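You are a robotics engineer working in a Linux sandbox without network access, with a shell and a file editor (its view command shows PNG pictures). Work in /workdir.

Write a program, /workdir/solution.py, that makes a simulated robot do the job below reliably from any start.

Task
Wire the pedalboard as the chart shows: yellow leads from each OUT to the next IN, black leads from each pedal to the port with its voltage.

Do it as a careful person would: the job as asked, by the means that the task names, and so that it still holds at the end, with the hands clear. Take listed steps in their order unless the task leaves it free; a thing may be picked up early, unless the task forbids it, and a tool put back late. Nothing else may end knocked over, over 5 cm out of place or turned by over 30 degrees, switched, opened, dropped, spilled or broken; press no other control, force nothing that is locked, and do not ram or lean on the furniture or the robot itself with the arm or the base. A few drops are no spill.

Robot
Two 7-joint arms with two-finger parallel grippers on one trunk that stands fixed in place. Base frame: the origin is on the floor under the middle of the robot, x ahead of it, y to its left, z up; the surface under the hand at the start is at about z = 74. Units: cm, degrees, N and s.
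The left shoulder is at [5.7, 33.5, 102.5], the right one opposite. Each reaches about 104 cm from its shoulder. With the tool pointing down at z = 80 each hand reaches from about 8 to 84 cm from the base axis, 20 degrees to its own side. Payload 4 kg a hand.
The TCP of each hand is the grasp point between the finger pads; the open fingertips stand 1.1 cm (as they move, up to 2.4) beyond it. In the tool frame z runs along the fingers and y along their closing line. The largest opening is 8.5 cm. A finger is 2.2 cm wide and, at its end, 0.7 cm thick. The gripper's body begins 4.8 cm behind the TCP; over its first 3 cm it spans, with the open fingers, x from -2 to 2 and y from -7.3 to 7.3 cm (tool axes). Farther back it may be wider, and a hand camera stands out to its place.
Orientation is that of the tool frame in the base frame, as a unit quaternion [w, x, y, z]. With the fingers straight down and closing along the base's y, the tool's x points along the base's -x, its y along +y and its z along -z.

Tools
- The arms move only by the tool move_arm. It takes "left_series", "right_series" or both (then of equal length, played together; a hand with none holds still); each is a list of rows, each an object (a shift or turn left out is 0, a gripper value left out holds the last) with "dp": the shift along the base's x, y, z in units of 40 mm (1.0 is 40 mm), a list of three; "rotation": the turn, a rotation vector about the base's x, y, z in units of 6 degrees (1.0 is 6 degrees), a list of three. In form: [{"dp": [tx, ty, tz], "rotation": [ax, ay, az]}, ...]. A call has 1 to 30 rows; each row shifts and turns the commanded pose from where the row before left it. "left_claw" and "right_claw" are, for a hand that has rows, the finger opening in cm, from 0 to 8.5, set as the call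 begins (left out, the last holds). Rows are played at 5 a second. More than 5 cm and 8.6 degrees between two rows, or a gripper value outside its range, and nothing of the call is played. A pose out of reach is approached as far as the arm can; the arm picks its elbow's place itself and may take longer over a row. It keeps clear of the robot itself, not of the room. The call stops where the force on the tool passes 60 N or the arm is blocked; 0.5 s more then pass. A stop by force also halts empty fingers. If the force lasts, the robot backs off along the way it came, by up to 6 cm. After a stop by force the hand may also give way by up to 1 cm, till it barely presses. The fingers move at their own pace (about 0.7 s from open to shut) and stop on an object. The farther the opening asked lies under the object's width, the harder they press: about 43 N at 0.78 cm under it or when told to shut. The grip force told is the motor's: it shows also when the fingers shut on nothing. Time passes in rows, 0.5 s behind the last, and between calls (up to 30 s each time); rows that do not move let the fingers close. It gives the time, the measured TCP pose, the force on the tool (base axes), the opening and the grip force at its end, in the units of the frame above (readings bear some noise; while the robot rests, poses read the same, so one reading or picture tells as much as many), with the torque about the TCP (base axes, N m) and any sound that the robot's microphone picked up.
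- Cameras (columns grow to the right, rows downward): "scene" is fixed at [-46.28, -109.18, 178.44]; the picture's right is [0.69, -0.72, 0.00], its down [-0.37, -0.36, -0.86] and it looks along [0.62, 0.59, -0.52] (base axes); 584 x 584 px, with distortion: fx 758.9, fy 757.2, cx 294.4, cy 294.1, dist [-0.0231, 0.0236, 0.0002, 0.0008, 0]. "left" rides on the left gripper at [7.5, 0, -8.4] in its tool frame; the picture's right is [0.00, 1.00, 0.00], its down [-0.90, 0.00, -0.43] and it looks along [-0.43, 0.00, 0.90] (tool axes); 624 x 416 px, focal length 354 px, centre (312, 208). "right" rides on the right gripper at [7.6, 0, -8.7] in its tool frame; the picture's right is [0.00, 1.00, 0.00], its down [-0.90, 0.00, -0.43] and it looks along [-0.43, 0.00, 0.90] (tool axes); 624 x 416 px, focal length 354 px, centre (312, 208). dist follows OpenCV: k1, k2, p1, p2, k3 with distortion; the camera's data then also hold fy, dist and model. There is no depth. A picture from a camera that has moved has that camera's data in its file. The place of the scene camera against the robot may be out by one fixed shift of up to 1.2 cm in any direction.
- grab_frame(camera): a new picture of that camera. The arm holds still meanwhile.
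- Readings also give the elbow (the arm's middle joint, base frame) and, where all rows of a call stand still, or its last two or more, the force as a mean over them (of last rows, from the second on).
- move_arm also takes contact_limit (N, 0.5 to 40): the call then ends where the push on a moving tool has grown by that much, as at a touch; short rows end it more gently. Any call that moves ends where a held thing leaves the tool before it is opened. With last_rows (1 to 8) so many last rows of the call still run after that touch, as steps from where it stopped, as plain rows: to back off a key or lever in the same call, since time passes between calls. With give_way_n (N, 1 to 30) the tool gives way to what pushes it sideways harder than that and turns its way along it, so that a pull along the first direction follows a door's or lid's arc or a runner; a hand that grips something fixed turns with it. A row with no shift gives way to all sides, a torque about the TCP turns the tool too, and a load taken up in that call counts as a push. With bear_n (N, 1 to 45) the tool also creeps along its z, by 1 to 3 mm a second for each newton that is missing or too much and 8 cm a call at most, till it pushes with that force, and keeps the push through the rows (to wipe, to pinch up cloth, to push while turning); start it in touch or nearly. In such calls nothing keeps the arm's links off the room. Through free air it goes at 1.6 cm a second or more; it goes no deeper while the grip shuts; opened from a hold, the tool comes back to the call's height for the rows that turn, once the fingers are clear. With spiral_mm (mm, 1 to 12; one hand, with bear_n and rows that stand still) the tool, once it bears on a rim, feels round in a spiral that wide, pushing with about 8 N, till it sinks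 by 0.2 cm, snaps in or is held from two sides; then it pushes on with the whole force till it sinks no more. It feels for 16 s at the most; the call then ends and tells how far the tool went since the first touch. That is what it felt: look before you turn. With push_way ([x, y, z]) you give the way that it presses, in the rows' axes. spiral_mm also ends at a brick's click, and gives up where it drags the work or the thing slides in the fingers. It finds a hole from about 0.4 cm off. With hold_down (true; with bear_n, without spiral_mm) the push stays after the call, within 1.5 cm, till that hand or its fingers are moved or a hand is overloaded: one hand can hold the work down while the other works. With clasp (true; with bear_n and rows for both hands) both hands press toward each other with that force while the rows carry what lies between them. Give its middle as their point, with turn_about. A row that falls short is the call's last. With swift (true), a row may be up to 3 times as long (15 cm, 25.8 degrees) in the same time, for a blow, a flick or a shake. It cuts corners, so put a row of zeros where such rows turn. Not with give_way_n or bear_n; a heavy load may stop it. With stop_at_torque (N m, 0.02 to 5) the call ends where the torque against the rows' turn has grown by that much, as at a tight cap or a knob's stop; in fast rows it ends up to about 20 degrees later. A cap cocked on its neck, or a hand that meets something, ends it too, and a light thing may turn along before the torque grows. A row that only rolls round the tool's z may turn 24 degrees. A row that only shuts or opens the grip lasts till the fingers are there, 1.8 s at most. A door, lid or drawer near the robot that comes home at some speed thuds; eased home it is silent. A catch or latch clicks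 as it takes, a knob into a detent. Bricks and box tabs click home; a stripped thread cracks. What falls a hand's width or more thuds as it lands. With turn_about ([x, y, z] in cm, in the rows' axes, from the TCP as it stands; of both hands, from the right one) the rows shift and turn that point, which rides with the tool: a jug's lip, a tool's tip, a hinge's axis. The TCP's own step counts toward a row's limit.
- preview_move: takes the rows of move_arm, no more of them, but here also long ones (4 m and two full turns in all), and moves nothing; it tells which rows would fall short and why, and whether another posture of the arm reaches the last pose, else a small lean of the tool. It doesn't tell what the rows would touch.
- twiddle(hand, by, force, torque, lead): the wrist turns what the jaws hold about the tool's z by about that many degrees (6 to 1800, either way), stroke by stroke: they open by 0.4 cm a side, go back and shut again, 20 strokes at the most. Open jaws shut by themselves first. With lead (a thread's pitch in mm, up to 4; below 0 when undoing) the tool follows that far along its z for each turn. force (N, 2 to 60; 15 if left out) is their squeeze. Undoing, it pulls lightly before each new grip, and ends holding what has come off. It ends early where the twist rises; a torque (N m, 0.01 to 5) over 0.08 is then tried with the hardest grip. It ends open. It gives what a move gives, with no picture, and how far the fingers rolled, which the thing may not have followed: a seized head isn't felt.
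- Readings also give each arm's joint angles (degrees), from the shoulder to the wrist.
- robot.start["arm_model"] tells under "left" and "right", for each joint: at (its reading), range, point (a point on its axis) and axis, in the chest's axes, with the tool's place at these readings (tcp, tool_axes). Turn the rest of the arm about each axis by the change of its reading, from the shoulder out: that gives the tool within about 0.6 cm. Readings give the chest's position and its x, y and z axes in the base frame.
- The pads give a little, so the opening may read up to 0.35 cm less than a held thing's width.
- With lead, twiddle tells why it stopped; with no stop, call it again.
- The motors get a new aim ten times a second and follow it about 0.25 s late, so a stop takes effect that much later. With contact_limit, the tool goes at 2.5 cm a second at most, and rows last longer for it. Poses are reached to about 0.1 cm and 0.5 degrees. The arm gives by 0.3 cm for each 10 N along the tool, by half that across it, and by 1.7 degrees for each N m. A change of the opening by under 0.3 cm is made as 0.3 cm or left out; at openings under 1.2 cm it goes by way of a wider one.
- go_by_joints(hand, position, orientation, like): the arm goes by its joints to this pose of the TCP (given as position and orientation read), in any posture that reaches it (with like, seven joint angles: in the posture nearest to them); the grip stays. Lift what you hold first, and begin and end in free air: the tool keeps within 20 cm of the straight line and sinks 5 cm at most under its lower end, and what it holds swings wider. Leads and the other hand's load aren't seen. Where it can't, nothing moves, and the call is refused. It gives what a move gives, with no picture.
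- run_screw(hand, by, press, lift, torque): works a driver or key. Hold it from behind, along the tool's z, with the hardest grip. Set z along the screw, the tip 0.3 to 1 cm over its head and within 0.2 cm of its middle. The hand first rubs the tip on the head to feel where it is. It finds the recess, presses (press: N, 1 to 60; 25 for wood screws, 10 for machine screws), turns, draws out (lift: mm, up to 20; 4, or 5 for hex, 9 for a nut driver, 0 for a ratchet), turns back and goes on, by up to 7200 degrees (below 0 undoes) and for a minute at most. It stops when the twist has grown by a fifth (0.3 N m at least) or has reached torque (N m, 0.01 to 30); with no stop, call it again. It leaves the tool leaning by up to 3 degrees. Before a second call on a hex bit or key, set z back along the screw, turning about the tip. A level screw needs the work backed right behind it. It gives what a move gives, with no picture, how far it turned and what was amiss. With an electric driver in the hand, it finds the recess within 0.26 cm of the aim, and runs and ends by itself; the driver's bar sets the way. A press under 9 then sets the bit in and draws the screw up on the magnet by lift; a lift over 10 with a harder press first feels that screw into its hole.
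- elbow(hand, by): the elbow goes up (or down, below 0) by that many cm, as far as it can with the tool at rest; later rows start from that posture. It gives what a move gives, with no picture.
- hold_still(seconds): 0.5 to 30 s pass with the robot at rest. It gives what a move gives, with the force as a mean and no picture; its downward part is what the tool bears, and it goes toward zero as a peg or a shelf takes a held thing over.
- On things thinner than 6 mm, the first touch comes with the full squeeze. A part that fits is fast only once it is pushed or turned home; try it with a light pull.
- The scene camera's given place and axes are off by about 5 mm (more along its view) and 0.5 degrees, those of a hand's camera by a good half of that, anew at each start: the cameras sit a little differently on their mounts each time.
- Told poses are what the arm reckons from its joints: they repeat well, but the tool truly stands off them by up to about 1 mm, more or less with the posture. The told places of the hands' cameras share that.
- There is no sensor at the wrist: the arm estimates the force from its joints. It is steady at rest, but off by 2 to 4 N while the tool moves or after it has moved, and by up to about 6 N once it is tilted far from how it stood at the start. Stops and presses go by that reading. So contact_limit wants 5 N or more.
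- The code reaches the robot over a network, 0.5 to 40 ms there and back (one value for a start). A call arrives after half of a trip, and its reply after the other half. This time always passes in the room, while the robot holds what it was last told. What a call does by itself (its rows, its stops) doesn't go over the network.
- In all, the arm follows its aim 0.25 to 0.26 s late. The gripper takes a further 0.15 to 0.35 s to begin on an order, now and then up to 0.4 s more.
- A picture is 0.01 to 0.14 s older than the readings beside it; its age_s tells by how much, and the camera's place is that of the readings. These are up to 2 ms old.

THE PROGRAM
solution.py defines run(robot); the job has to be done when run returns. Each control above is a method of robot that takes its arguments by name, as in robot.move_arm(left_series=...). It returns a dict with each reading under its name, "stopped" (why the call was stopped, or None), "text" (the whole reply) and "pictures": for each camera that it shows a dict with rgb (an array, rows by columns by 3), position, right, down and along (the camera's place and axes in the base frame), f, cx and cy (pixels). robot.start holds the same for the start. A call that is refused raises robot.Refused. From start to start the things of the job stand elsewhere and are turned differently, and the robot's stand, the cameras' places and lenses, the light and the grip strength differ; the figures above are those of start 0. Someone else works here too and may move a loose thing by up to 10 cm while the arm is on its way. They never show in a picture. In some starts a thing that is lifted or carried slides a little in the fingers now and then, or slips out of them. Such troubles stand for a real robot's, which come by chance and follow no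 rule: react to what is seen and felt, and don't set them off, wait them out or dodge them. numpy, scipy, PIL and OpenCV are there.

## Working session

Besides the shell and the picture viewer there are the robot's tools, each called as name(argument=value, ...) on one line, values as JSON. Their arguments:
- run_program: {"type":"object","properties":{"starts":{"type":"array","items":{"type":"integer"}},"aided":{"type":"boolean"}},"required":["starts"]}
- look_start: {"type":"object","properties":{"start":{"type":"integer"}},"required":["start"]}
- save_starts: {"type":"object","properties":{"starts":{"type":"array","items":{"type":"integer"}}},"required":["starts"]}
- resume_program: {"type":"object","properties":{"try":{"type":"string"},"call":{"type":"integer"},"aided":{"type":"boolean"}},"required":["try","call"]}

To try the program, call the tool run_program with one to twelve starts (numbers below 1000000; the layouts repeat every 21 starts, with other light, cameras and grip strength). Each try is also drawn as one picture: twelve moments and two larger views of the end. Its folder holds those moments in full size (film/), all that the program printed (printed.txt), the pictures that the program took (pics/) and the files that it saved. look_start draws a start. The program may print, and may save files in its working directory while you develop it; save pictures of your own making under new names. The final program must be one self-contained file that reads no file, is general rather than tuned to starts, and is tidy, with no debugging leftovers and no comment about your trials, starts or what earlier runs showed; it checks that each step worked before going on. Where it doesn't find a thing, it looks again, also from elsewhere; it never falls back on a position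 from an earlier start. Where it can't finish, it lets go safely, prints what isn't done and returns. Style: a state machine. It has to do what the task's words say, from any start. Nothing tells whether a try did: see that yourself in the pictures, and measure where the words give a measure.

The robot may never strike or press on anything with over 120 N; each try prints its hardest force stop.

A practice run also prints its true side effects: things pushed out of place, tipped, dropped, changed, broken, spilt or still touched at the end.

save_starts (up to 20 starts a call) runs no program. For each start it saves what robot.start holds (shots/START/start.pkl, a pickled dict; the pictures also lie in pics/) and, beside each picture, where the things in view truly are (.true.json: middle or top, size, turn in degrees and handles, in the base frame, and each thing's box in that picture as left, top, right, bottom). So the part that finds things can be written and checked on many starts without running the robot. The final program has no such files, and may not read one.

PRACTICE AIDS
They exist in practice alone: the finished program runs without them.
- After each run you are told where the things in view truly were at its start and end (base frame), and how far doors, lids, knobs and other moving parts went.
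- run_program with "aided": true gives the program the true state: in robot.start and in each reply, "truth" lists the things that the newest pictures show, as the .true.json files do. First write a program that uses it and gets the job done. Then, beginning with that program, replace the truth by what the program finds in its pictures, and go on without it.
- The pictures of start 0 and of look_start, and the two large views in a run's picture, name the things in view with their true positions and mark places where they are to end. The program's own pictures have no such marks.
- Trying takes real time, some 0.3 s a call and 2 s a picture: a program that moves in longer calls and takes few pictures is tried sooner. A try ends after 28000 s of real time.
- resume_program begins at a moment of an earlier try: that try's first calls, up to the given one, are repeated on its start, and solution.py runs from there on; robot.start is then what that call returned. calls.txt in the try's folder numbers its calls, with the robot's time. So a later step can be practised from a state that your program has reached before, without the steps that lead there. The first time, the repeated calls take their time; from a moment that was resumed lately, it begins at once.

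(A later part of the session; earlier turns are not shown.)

View /workdir/tmp/v.png

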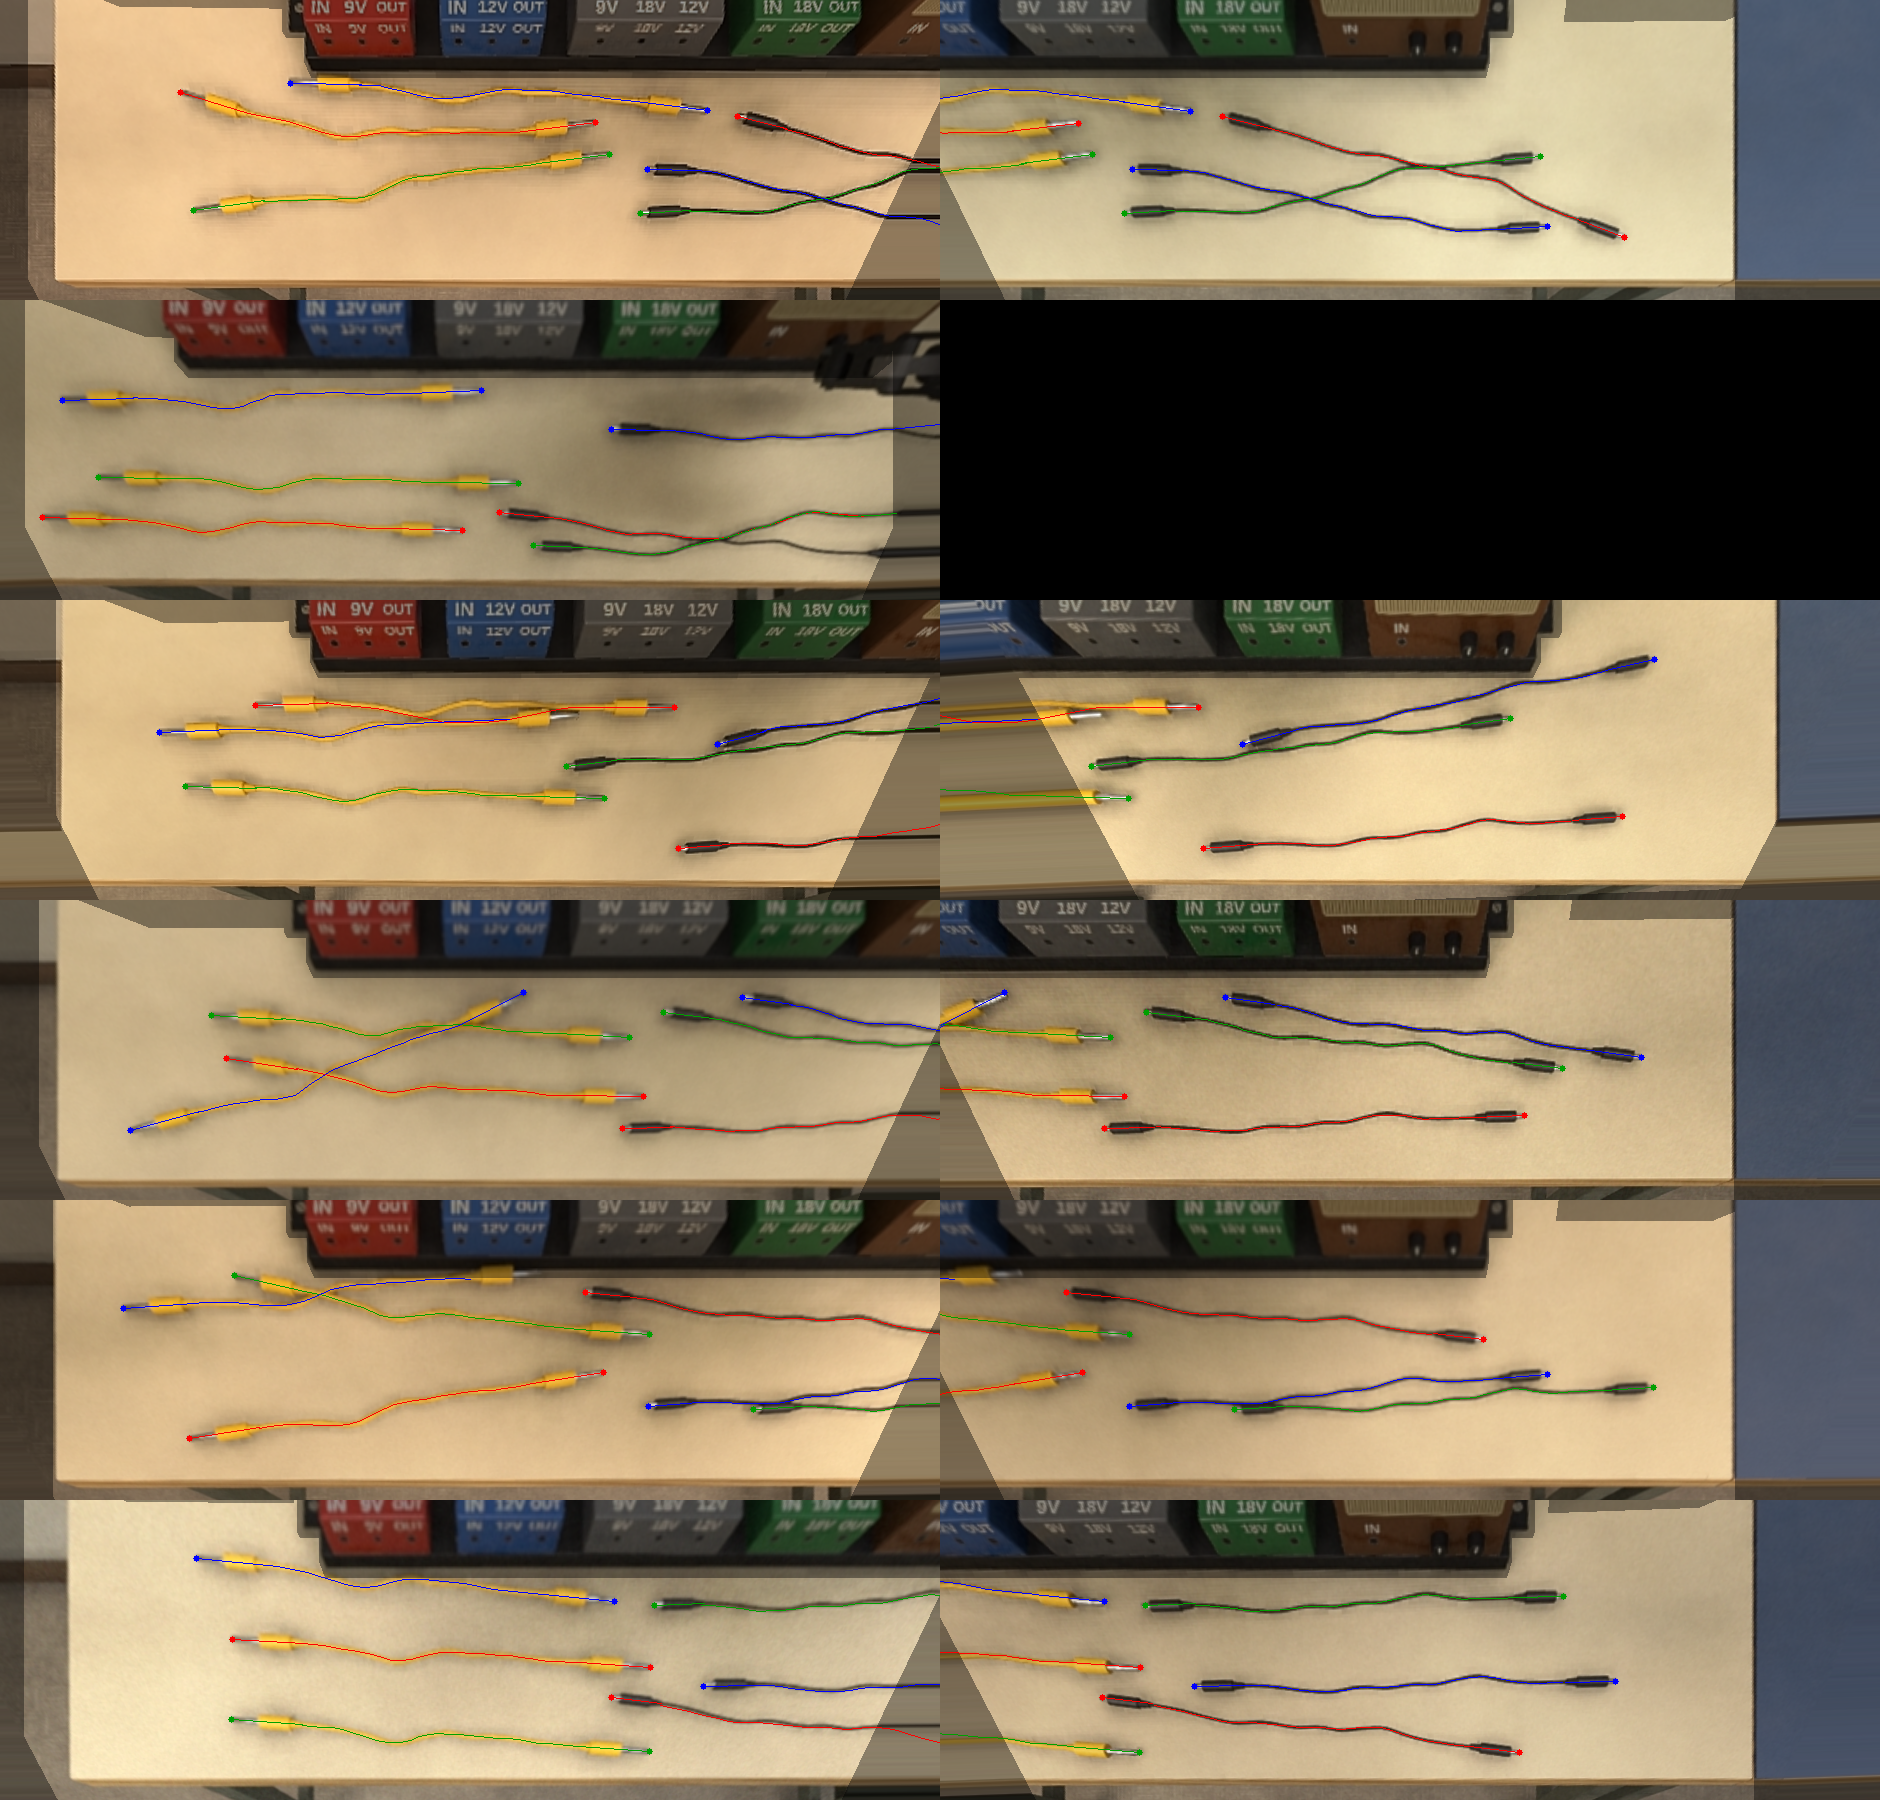

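```bash
cd /workdir && ls -la . src dev tmp | head -100 && cat src/a_head.py src/b_geom.py src/c_arms.py
```

```text
.:
total 56
drwxr-xr-x  9 agent agent  4096 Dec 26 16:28 .
drwxr-xr-x 22 root  root   4096 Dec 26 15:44 ..
drwxr-xr-x  2 agent agent  4096 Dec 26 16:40 dev
drwxr-xr-x  2 agent agent  4096 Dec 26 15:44 pics
drwxr-xr-x 15 agent agent  4096 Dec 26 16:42 runs
drwxr-xr-x 23 agent agent  4096 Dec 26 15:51 shots
-rw-r--r--  1 agent agent 16803 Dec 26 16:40 solution.py
drwxr-xr-x  2 agent agent  4096 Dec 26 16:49 src
drwxr-xr-x  3 agent agent  4096 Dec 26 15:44 start0
drwxr-xr-x  2 agent agent  4096 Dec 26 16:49 tmp

dev:
total 48
drwxr-xr-x 2 agent agent 4096 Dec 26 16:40 .
drwxr-xr-x 9 agent agent 4096 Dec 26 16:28 ..
-rw-r--r-- 1 agent agent  369 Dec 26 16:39 build.py
-rw-r--r-- 1 agent agent 1384 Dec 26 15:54 e1.py
-rw-r--r-- 1 agent agent 1596 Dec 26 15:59 e2.py
-rw-r--r-- 1 agent agent  880 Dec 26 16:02 e3.py
-rw-r--r-- 1 agent agent 1373 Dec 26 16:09 e4.py
-rw-r--r-- 1 agent agent 2283 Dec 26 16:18 e5.py
-rw-r--r-- 1 agent agent 1234 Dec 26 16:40 g1.py
-rw-r--r-- 1 agent agent 7104 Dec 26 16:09 lib0.py
-rw-r--r-- 1 agent agent 2169 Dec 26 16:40 spy.py

src:
total 60
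drwxr-xr-x 2 agent agent  4096 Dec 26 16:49 .
drwxr-xr-x 9 agent agent  4096 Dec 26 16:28 ..
-rw-r--r-- 1 agent agent   819 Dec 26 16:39 a_head.py
-rw-r--r-- 1 agent agent  5298 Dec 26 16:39 b_geom.py
-rw-r--r-- 1 agent agent  5558 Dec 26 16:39 c_arms.py
-rw-r--r-- 1 agent agent 13259 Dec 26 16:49 d_board.py
-rw-r--r-- 1 agent agent 13655 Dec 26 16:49 e_leads.py

tmp:
total 32960
drwxr-xr-x 2 agent agent    4096 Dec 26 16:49 .
drwxr-xr-x 9 agent agent    4096 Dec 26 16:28 ..
-rw-r--r-- 1 agent agent    2479 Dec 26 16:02 ba.py
-rw-r--r-- 1 agent agent    2011 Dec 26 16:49 dat.py
-rw-r--r-- 1 agent agent    2287 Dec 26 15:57 geo.py
-rw-r--r-- 1 agent agent    1487 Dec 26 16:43 kin.py
-rw-r--r-- 1 agent agent    1140 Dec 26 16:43 kin2.py
-rw-r--r-- 1 agent agent     822 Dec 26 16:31 lab.py
-rw-r--r-- 1 agent agent    1014 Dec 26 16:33 lay.py
-rw-r--r-- 1 agent agent     611 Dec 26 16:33 m2.py
-rw-r--r-- 1 agent agent 3429640 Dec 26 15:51 m_left_0.png
-rw-r--r-- 1 agent agent 1101808 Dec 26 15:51 m_left_18.png
-rw-r--r-- 1 agent agent 3089587 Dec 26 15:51 m_left_9.png
-rw-r--r-- 1 agent agent 3391720 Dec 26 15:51 m_right_0.png
-rw-r--r-- 1 agent agent 1109844 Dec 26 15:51 m_right_18.png
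-rw-r--r-- 1 agent agent 3448351 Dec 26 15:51 m_right_9.png
-rw-r--r-- 1 agent agent 3146799 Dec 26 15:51 m_scene_0.png
-rw-r--r-- 1 agent agent 3083013 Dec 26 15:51 m_scene_12.png
-rw-r--r-- 1 agent agent 1478770 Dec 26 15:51 m_scene_18.png
-rw-r--r-- 1 agent agent 3139806 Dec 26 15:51 m_scene_6.png
-rw-r--r-- 1 agent agent     818 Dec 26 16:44 mm.py
-rw-r--r-- 1 agent agent     490 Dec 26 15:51 mont.py
-rw-r--r-- 1 agent agent     723 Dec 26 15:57 mp.py
-rw-r--r-- 1 agent agent    1469 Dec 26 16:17 pan.py
-rw-r--r-- 1 agent agent     781 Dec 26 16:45 t_cal.py
-rw-r--r-- 1 agent agent     568 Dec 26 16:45 t_ch.py
-rw-r--r-- 1 agent agent     936 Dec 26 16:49 t_lead.py
-rw-r--r-- 1 agent agent     661 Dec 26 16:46 t_or.py
-rw-r--r-- 1 agent agent     367 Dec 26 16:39 t_rough.py
-rw-r--r-- 1 agent agent     505 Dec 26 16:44 t_sock.py
-rw-r--r-- 1 agent agent     679 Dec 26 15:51 tr.py
-rw-r--r-- 1 agent agent 3075353 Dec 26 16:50 v.png
-rw-r--r-- 1 agent agent 4141154 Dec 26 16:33 v2.png
-rw-r--r-- 1 agent agent     586 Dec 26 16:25 zoom.py
"""Wire a pedalboard: patch leads along the chart's signal chain, power leads to the matching ports.

The program is a state machine (see Job). It finds the board, calibrates the hand cameras on its
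sockets and reads their labels and the chart. Then it surveys the leads and moves one plug at a time,
checking each step, until every link is made. Lengths are in cm, angles in degrees, forces in N.
Places are given in the board's frame: u into the sockets, v to the left along them, h over the table.
"""
import itertools
import math
from dataclasses import dataclass, field, replace

import cv2
import numpy as np
from scipy.optimize import least_squares
from scipy.spatial.transform import Rotation

HANDS = ("left", "right")
SIDE = {"left": 1.0, "right": -1.0}
INWARD, LEFTWARD, UP = np.eye(3)
ROUGH_TABLE_Z = 74.0


# ---------------------------------------------------------------- geometry

def heading(yaw, pitch=0.0):
    """Unit vector(s) that point along yaw and rise by pitch."""
    yaw, pitch = np.broadcast_arrays(np.radians(yaw), np.radians(pitch))
    return np.stack([np.cos(yaw) * np.cos(pitch), np.sin(yaw) * np.cos(pitch), np.sin(pitch)], -1)


def bearing(vector):
    return math.degrees(math.atan2(vector[1], vector[0]))


def wrap(angle):
    return (angle + 180.0) % 360.0 - 180.0


def unit(vector):
    return vector / np.maximum(np.linalg.norm(vector, axis=-1, keepdims=True), 1e-9)


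def gap(a, b):
    """Level distance between points."""
    return np.linalg.norm((np.asarray(a) - np.asarray(b))[..., :2], axis=-1)


def grid(corner, down, across, rows, columns):
    """Points in rows and columns on a plane."""
    return corner + np.arange(rows)[:, None, None] * down + np.arange(columns)[None, :, None] * across


def peak_offset(before, peak, after):
    """Where a parabola through three samples peaks, from the middle one."""
    return 0.5 * (before - after) / min(before - 2 * peak + after, -1e-9)


FINGERS_DOWN = np.diag([-1.0, 1.0, -1.0])


@dataclass(frozen=True)
class Pose:
    """A TCP pose: fingers down and leaning toward yaw by tilt, camera behind; roll leans the wrist right."""
    place: np.ndarray
    yaw: float = 0.0
    tilt: float = 0.0
    roll: float = 0.0

    @classmethod
    def of(cls, place, axes):
        yaw, roll, pitch = Rotation.from_matrix(axes @ FINGERS_DOWN).as_euler("ZXY", degrees=True)
        return cls(np.array(place, float), yaw, -pitch, roll)

    @property
    def axes(self):
        return Rotation.from_euler("ZXY", [self.yaw, self.roll, -self.tilt], degrees=True).as_matrix() @ FINGERS_DOWN

    @property
    def angles(self):
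        return np.array([self.yaw, self.tilt, self.roll])

    def shifted(self, by):
        return replace(self, place=self.place + by)

    def at_height(self, height):
        return self.shifted((height - self.place[2]) * UP)

    def toward(self, other, share):
        return Pose(self.place + share * (other.place - self.place),
                    *(self.angles + share * (other.angles - self.angles)))


@dataclass
class Frame:
    """Where the board's frame stands in the base frame, as one arm reckons it."""
    origin: np.ndarray
    yaw: float

    @property
    def axes(self):
        return np.array([heading(self.yaw), heading(self.yaw + 90.0), UP])

    def base(self, points):
        return self.origin + np.asarray(points, float) @ self.axes

    def local(self, points):
        return (np.asarray(points, float) - self.origin) @ self.axes.T


# ---------------------------------------------------------------- pictures

class Picture:
    """A picture of a hand camera, with the camera's place in the board's frame."""

    def __init__(self, hand, data, opening, frame, mount):
        self.hand, self.opening = hand, opening
        self.rgb = np.asarray(data["rgb"], np.float32)
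        self.told_eye = np.array(data["position"], float)
        self.told_axes = np.array([data["right"], data["down"], data["along"]], float)
        self.focal = float(data["f"])
        self.centre = np.array([data["cx"], data["cy"]]) - 0.5
        self.locate(frame, mount)

    def locate(self, frame, mount):
        """Place the camera; mount is its correction (shift, turn) in its own axes."""
        self.eye = frame.local(self.told_eye + mount[:3] @ self.told_axes)
        self.axes = Rotation.from_rotvec(mount[3:], degrees=True).as_matrix() @ self.told_axes @ frame.axes.T

    def project(self, points):
        seen = (points - self.eye) @ self.axes.T
        return seen[..., :2] / np.maximum(seen[..., 2:], 1e-3) * self.focal + self.centre

    def ground(self, pixels, height):
        """Where the rays of pixels reach a height."""
        rays = (pixels - self.centre) / self.focal @ self.axes[:2] + self.axes[2]
        return self.eye + rays * (height - self.eye[2]) / np.minimum(rays[..., 2:], -1e-3)

    def sample(self, image, points):
        """The image's values at a grid (rows by columns) of points."""
        pixels = np.clip(self.project(points), -9, 9999).astype(np.float32)
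        return cv2.remap(image, pixels, None, cv2.INTER_LINEAR, borderMode=cv2.BORDER_REPLICATE)

    def shows(self, points):
        """Whether points lie inside the picture and clear of the hand's own fingers."""
        pixels = self.project(points)
        column, row = pixels[..., 0], pixels[..., 1]
        inside = (column > 2) & (row > 2) & (column < self.rgb.shape[1] - 3) & (row < self.rgb.shape[0] - 3)
        aside = np.abs(column - self.centre[0])
        fingertip = 14.5 * self.opening
        return inside & ((row < 238 + 0.35 * np.maximum(aside - fingertip - 60, 0)) | (aside < 0.8 * fingertip - 8))


def colour_masks(rgb):
    """Where a picture has the colour of each box on the board."""
    total = rgb.sum(-1) + 1.0
    red, green, blue = np.moveaxis(rgb, -1, 0) / total
    lit = total > 90
    return {"red": lit & (red > 0.57) & (green < 0.25),
            "blue": lit & (blue > 0.42) & (red < 0.23),
            "green": lit & (green > 0.44) & (red < 0.33),
            "brown": lit & (red > 0.46) & (green > 0.25) & (green < 0.34) & (total < 380)}


# ---------------------------------------------------------------- the arms

FAST, TURN_PACE = 4.5, 7.5          # cm and degrees for one row
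WIDE_OPEN = 8.5
WRIST_BACK = 30.95                  # from the TCP to the wrist's centre
WRIST_REACH = (27.0, 71.5)          # from the shoulder
CAMERA_PLACE, CAMERA_PITCH = np.array([7.5, 0.0, -8.4]), 25.5
WORK_POSTURE = [-41, 35, -76, 98, -140, -68, -44]       # elbow out, wrist free to turn both ways


def other(hand):
    return HANDS[hand == "left"]


class Arms:
    """The robot's controls, in the board's frame."""

    def __init__(self, robot):
        self.robot = robot
        self.reading = dict(robot.start)
        self.frames = {hand: Frame(ROUGH_TABLE_Z * UP, 0.0) for hand in HANDS}
        self.mounts = {hand: np.zeros(6) for hand in HANDS}
        chest = np.array(robot.start["chest position"])
        self.shoulders = {hand: chest + robot.start["arm_model"][hand]["point"][1] for hand in HANDS}
        self.sounds = []

    def take(self, reply):
        self.reading.update(reply)
        self.sounds += [line for line in reply["text"].splitlines() if line.startswith("heard")]
        return not reply["stopped"]

    def heard(self, sound):
        """Whether that sound came since it was last asked for."""
        before = len(self.sounds)
        self.sounds = [line for line in self.sounds if sound not in line]
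        return len(self.sounds) < before

    def pose(self, hand):
        w, x, y, z = self.reading[hand + "_orientation"]
        frame = self.frames[hand]
        return Pose.of(frame.local(self.reading[hand + "_position"]),
                       frame.axes @ Rotation.from_quat([x, y, z, w]).as_matrix())

    def opening(self, hand):
        return self.reading[hand + "_opening"]

    def picture(self, hand):
        data = self.robot.grab_frame(camera=hand)["pictures"][hand]
        return Picture(hand, data, self.opening(hand), self.frames[hand], self.mounts[hand])

    def slack(self, hand, pose):
        """How far the wrist stays inside its reach at that pose; below 0 is out of reach."""
        wrist = self.frames[hand].base(pose.place - WRIST_BACK * pose.axes[:, 2])
        distance = np.linalg.norm(wrist - self.shoulders[hand])
        return min(distance - WRIST_REACH[0], WRIST_REACH[1] - distance)

    def rows(self, hand, path, pace, turn_pace=TURN_PACE):
        """Rows that take the hand from where it is through the poses of a path."""
        axes, now, rows = self.frames[hand].axes, self.pose(hand), []
        for goal in path:
            steps = math.ceil(max(np.linalg.norm(goal.place - now.place) / pace,
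                                  np.linalg.norm(goal.angles - now.angles) / turn_pace, 1e-3))
            poses = [now.toward(goal, step / steps) for step in range(steps + 1)]
            for a, b in zip(poses, poses[1:]):
                turn = Rotation.from_matrix(b.axes @ a.axes.T).as_rotvec(degrees=True)
                rows.append({"dp": ((b.place - a.place) @ axes / 4).tolist(), "rotation": (turn @ axes / 6).tolist()})
            now = goal
        return rows

    def play(self, rows, openings, **options):
        """Play each hand's rows together; False if a call was stopped."""
        count = max(map(len, rows.values()))
        claws = {hand + "_claw": float(opening) for hand, opening in openings.items()}
        for first in range(0, count, 30):
            series = {hand + "_series": (own + [{}] * count)[first:min(first + 30, count)] for hand, own in rows.items()}
            if not self.take(self.robot.move_arm(**series, **claws, **options)):
                return False
        return True

    def move(self, paths, pace=FAST, openings=None, **options):
        """Move the hands along their paths; True if each got to its end."""
        rows = {hand: self.rows(hand, path, pace) for hand, path in paths.items()}
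        return (self.play(rows, openings or {}, **options)
                and all(np.linalg.norm(self.pose(hand).place - path[-1].place) < 1.0 for hand, path in paths.items()))

    def nudge(self, hand, shift, steps=1, **options):
        """Shift the hand's aim, whatever holds the hand off it."""
        row = {"dp": (shift @ self.frames[hand].axes / 4 / steps).tolist()}
        return self.play({hand: [row] * steps}, {}, **options)

    def grip(self, hand, opening):
        self.play({hand: [{}]}, {hand: opening})

    def reaches(self, hand, path):
        """Whether the arm can follow a path from its present posture."""
        rows = self.rows(hand, path, pace=40.0, turn_pace=45.0)[:30]
        return "fall short" not in self.robot.preview_move(**{hand + "_series": rows})["text"]

    def take_work_posture(self, hand):
        """Go by the joints to a high pose from which the wrist can turn both ways."""
        for place in ([44.0, 36.0, 106.0], [42.0, 30.0, 110.0], [38.0, 42.0, 112.0]):
            try:
                return self.take(self.robot.go_by_joints(
                    hand=hand, position=[place[0], SIDE[hand] * place[1], place[2]], orientation=[0, 0, 1, 0],
                    like=WORK_POSTURE))
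            except self.robot.Refused:
                continue
        return False


def viewpoint(target, yaw, tilt, distance, below=0.0):
    """The pose that has a target at a distance from the camera, so many degrees nearer than the picture's middle."""
    pose = Pose(np.zeros(3), yaw, tilt)
    ray = heading(yaw, tilt + CAMERA_PITCH - below - 90.0)
    return pose.shifted(target - distance * ray - pose.axes @ CAMERA_PLACE)
```

```bash
cd /workdir && cat src/d_board.py
```

```text
# ---------------------------------------------------------------- the board and the chart

PEDALS, SUPPLY, AMP = ("red", "blue", "green"), "grey", "brown"
FRONT_COLOURS = {"red": (1.0, 0.31, 0.22), "blue": (0.45, 0.65, 1.0), "green": (0.53, 1.0, 0.51),
                 "grey": (1.0, 0.93, 0.84), "brown": (1.0, 0.61, 0.35)}
BOARD_H, SOCKET_H = 2.2, 4.1


def box_feet(picture):
    """Points where a coloured box stands on the black board."""
    value = picture.rgb.max(-1)
    coloured = np.any(list(colour_masks(picture.rgb).values()), axis=0)
    solid = cv2.erode(coloured.astype(np.uint8), np.ones((2, 5), np.uint8)) > 0
    feet = solid[7:] & coloured[5:-2] & ~coloured[4:-3] & (value[1:-6] < 0.5 * value[7:])
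    rows, columns = np.nonzero(feet)
    points = picture.ground(np.stack([columns, rows + 4.5], -1), BOARD_H)
    return points[picture.shows(points) & (gap(points, picture.eye) < 90)]


def rough_board(pictures):
    """The board's frame (in the pictures' frame) from the line of the boxes' fronts, or None."""
    points = np.vstack([box_feet(picture) for picture in pictures])
    if len(points) < 60:
        return None
    lines = []
    for yaw in np.arange(-85.0, 85.0):
        counts, edges = np.histogram(points @ heading(yaw), np.arange(-50.0, 200.0, 0.5))
        counts = np.convolve(counts, [1, 2, 2, 2, 1], "same")
        lines.append((counts.max(), yaw, edges[counts.argmax()] + 0.25))
    _, yaw, distance = max(lines)
    points = points[np.abs(points @ heading(yaw) - distance) < 1.5]
    along = points @ heading(yaw + 90.0)
    first, last = np.percentile(along, [2, 98])
    if len(points) < 60 or last - first < 35:
        return None
    slope, distance = np.polyfit(along, points @ heading(yaw), 1)
    middle = (first + last) / 2
    return Frame((distance + slope * middle) * heading(yaw) + middle * heading(yaw + 90.0),
                 yaw - math.degrees(math.atan(slope)))


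# The printed labels, one character for 0.125 cm.
VOLTAGES = ("9V", "12V", "18V")
LABEL_NAMES = ("IN", "OUT") + VOLTAGES
LABEL_PRINT = """\
                      |                      |                      |                      |                      |
      .. .+   +.      |  .++.  ..   ......++ |      +++ .+.  .+.    |   .+.   ++. ..   ..  |   .+.  .+++ ++   ++  |
      ++ +#+  #.      | +#++#+ .#   #++++#++.|     +#+#+.#+  +#     |  .##.  #++#..#.  ++  |  +##. .#++#..#.  ++  |
      ++ ++#. #.      | #+  .#..#   ++  +#   |     ++ .#.++  ++     |  ..#.  .  ++ #. .#.  |  ..#. .#. +. +. .#.  |
      ++ ++++ #.      |.#.   ++.#   #+  +#   |     ++.+#..#..#.     |    #.    .#. ++ .#   |    #.  ++++  ++ ++   |
      ++ ++.#.#.      |.#.   ++.#   #+  .#   |     .##+#. +.++      |    #.   +#.  .#.++   |    #+  ++++. .#.+.   |
      ++ ++ ++#.      | ++  .#..#. .#.  .#   |      . +#  ++++      |    #.  .#.    +++.   |    ++ .#. ++  +++.   |
      ++ #+ .##.      | .#++#+  +#+#+.  +#   |     +#+#+  .##.      |  ..#+..#+...  +#+    |  .+#++.#++#+  +#+    |
      ++ +.  .+.      |  .++.    .+..   ..   |      +++    +.       |  +++++.+++++  .+.    |  +++++ .++.   .+.    |
                      |                      |                      |                      |                      |"""
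FACE_CELL = 0.0625
LABELS = [cv2.resize(np.array([[" .+#".index(mark) for mark in line.split("|")[index]]
                               for line in LABEL_PRINT.splitlines()], np.float32),
                     None, fx=2, fy=2, interpolation=cv2.INTER_CUBIC) for index in range(len(LABEL_NAMES))]
LABEL_RISE = 1.45               # from a socket up to the middle of its label


@dataclass
class Sighting:
    """A socket in one picture."""
    picture: Picture
    pixel: np.ndarray
    v: float
    box: str
    label_match: np.ndarray

    @property
    def key(self):
        """What tells this socket from the others; a pedal has one power socket, whatever its voltage."""
        label = LABEL_NAMES[self.label_match.argmax()]
        return self.box, "power" if label in VOLTAGES and self.box != SUPPLY else label


@dataclass(frozen=True)
class Socket:
    box: str
    label: str
    v: float

    def __str__(self):
        return f"{self.box} {self.label}"

    @property
    def mouth(self):
        return np.array([0.0, self.v, SOCKET_H])


def sight_sockets(picture):
    """Dark discs under a label on the boxes' fronts."""
    corner = np.array([0.0, picture.eye[1] + 32.0, SOCKET_H + 4.0])
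    points = grid(corner, -FACE_CELL * UP, -FACE_CELL * LEFTWARD, 104, 1024)
    face, shown = picture.sample(picture.rgb, points), picture.shows(points)
    value = face.max(-1)
    radius = np.hypot(*np.mgrid[-10:11, -10:11]) * FACE_CELL
    disc = cv2.matchTemplate(value, np.clip((radius - 0.33) / 0.1 + 0.5, 0, 1).astype(np.float32), cv2.TM_CCOEFF_NORMED)
    disc = np.pad(disc, 10)
    print_match = [np.pad(cv2.matchTemplate(face.min(-1), label, cv2.TM_CCOEFF_NORMED), ((10, 9), (22, 21)))
                   for label in LABELS]
    sightings = []
    for row, column in np.argwhere((disc > 0.6) & (disc == cv2.dilate(disc, np.ones((15, 15), np.uint8)))):
        label_row = row - round(LABEL_RISE / FACE_CELL)
        if label_row < 10 or not shown[label_row - 8:row + 8, max(column - 20, 0):column + 21].all():
            continue
        match = np.array([scores[label_row - 4:label_row + 5, column - 4:column + 5].max() for scores in print_match])
        colour = np.median(face[row - 6:row + 2, np.r_[column - 10:column - 8, column + 9:column + 11]], axis=(0, 1))
        if match.max() > 0.6 and value[row, column] < 0.7 * colour.max():
            place = (points[row, column] - FACE_CELL * peak_offset(*disc[row - 1:row + 2, column]) * UP
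                     - FACE_CELL * peak_offset(*disc[row, column - 1:column + 2]) * LEFTWARD)
            box = min(FRONT_COLOURS, key=lambda name: np.linalg.norm(colour / colour.max() - FRONT_COLOURS[name]))
            sightings.append(Sighting(picture, picture.project(place), place[1], box, match))
    return sightings


MOUNT_SPREAD = np.array([0.4, 0.4, 0.8, 0.4, 0.4, 0.4])
PIXEL_SPREAD = 0.3
JACK_SPAN = 6.2                 # between a pedal's IN and OUT


def calibrate(arms, pictures):
    """Fit each arm's board frame, its camera's mount and the sockets' places to the pictures.

    Returns {key: (v, summed label match)} for the sockets that fit.
    """
    for picture in pictures:
        picture.locate(arms.frames[picture.hand], arms.mounts[picture.hand])
    views = [view for view in map(sight_sockets, pictures) if view]
    sightings = [sighting for view in views for sighting in view]
    keys = sorted({sighting.key for sighting in sightings})
    if len(keys) < 4:
        return {}
    which = [[keys.index(sighting.key) for sighting in view] for view in views]
    pixels = np.array([sighting.pixel for sighting in sightings])
    jack_pairs = [(keys.index((pedal, "IN")), keys.index((pedal, "OUT"))) for pedal in PEDALS
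                  if (pedal, "IN") in keys and (pedal, "OUT") in keys]

    def unpack(values):
        per_hand = dict(zip(HANDS, values[:20].reshape(2, 10)))
        frames = {hand: Frame(arms.frames[hand].base(own[:3]), arms.frames[hand].yaw + own[3])
                  for hand, own in per_hand.items()}
        return frames, {hand: own[4:] for hand, own in per_hand.items()}, values[20:]

    def misfit(values):
        frames, mounts, places = unpack(values)
        mouths, seen = np.outer(places, LEFTWARD) + SOCKET_H * UP, []
        for view, indices in zip(views, which):
            picture = view[0].picture
            picture.locate(frames[picture.hand], mounts[picture.hand])
            seen.append(picture.project(mouths[indices]))
        left, right = (frames[hand] for hand in HANDS)
        spans = np.array([abs(places[a] - places[b]) for a, b in jack_pairs])
        return np.concatenate([(np.vstack(seen) - pixels).ravel() / PIXEL_SPREAD,
                               *(mounts[hand] / MOUNT_SPREAD for hand in HANDS), (spans - JACK_SPAN) / 0.003,
                               (left.origin - right.origin) / 0.3, [(left.yaw - right.yaw) / 0.2, values[1]]])

    guess = np.concatenate([*(np.append(np.zeros(4), arms.mounts[hand]) for hand in HANDS),
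                            [np.median([s.v for s in sightings if s.key == key]) for key in keys]])
    fit = least_squares(misfit, guess, loss="soft_l1", f_scale=2.0)
    arms.frames, arms.mounts, places = unpack(fit.x)
    errors = np.linalg.norm(fit.fun[:pixels.size].reshape(-1, 2), axis=1) * PIXEL_SPREAD
    sockets = {}
    for key, v in zip(keys, places):
        matches = [s.label_match for s, error in zip(sightings, errors) if s.key == key and error < 2.0]
        if matches:
            sockets[key] = v, np.mean(matches, axis=0)
    return sockets


def read_chart(picture):
    """The colours of the chart's row of boxes from left to right, or None."""
    blobs = []
    for colour, mask in colour_masks(picture.rgb).items():
        closed = cv2.morphologyEx(mask.astype(np.uint8), cv2.MORPH_CLOSE, np.ones((5, 5), np.uint8))
        boxes = cv2.connectedComponentsWithStats(closed)[2][1:]
        middles = boxes[:, :2] + boxes[:, 2:4] / 2
        blobs.append([(colour, box[2] * box[3], middle) for box, middle in zip(boxes, middles)
                      if 250 < box[4] < 4000 and picture.ground(middle, 6.0)[0] > 20.0])
    for row in itertools.product(*blobs):
        colours, areas, middles = zip(*sorted(row, key=lambda blob: -blob[2][0]))
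        steps = np.diff(middles, axis=0)
        if max(areas) < 3 * min(areas) and np.abs(np.diff(steps, axis=0)).max() < 0.4 * np.abs(steps[:, 0]).min():
            return list(colours)
    return None


def name_sockets(found):
    """The sockets by box and label, each pedal with a voltage of its own; None if any is missing."""
    wanted = ([(pedal, label) for pedal in PEDALS for label in ("IN", "OUT", "power")]
              + [(SUPPLY, voltage) for voltage in VOLTAGES] + [(AMP, "IN")])
    if any(key not in found for key in wanted):
        return None
    voltages = max(itertools.permutations(VOLTAGES), key=lambda order: sum(
        found[pedal, "power"][1][LABEL_NAMES.index(voltage)] for pedal, voltage in zip(PEDALS, order)))
    return {(box, label): Socket(box, voltages[PEDALS.index(box)] if label == "power" else label, found[box, label][0])
            for box, label in wanted}


class Board:
    """The boxes' shapes around the sockets that were found, and the table's edges."""

    def __init__(self, sockets):
        self.sockets = sockets
        middles = {box: np.mean([socket.v for socket in sockets.values() if socket.box == box]) for box in FRONT_COLOURS}
        self.middle = middles[SUPPLY]
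        amp = middles[AMP]
        boxes = [((0, middles[pedal] - 4.6, 0), (11, middles[pedal] + 4.6, 6.5)) for pedal in PEDALS]
        boxes += [((5, middles[pedal] - 4.0, 0), (11, middles[pedal] + 4.0, 8.6)) for pedal in PEDALS]
        boxes += [((0, self.middle - 6.5, 0), (11, self.middle + 6.5, 6.5)),
                  ((0, amp - 11.6, 0), (11, amp + 3.0, 14.6)), ((-1.7, amp - 10.3, 3.5), (0, amp - 4.9, 5.7))]
        right, left = min(low[1] for low, _ in boxes) - 1.4, max(high[1] for _, high in boxes) + 1.4
        boxes += [((-0.5, right, 0), (13, left, BOARD_H)), ((3.5, right - 2.6, 0), (9, left + 2.6, 0.8))]
        self.boxes = np.array(boxes, float)
        self.front, self.right, self.left = -40.0, -90.0, 90.0

    def clearance(self, points):
        """How far points are from the nearest box."""
        points = np.asarray(points)[..., None, :]
        outside = np.maximum(np.maximum(self.boxes[:, 0] - points, points - self.boxes[:, 1]), 0.0)
        return np.linalg.norm(outside, axis=-1).min(-1)

    def margin(self, points):
        """How far points are inside the table's edges."""
        u, v = points[..., 0], points[..., 1]
        return np.minimum(u - self.front, np.minimum(v - self.right, self.left - v))

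    def find_edges(self, pictures):
        """Measure how far the table's colour goes on; what no picture shows doesn't count as table."""
        points = grid(np.array([-2.0, -90.0, 0.0]), -0.2 * INWARD, 0.2 * LEFTWARD, 190, 900)
        table = np.zeros(points.shape[:2], bool)
        for picture in pictures:
            colour, shown = np.log(picture.sample(picture.rgb, points) + 5.0), picture.shows(points)
            near = shown & (points[..., 0] > -12) & (np.abs(points[..., 1] - self.middle) < 30)
            if near.any():
                change = colour - np.median(colour[near], axis=0)
                table |= shown & (change.mean(-1) > -0.42) & (np.ptp(change, axis=-1) < 0.22)
        table = cv2.morphologyEx(table.astype(np.uint8), cv2.MORPH_CLOSE, np.ones((9, 9), np.uint8)) > 0
        middle = int((self.middle + 90.0) / 0.2)
        depth = np.argmin(np.append(table[:, middle - 125:middle + 125].mean(1) > 0.5, False))
        columns = table[:max(depth, 1)].mean(0) > 0.5
        self.front = -2.0 - 0.2 * depth
        self.left = self.middle + 0.2 * np.argmin(np.append(columns[middle:], False))
        self.right = self.middle - 0.2 * np.argmin(np.append(columns[middle::-1], False))
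        return self.front < -10 and self.left - self.right > 70
```

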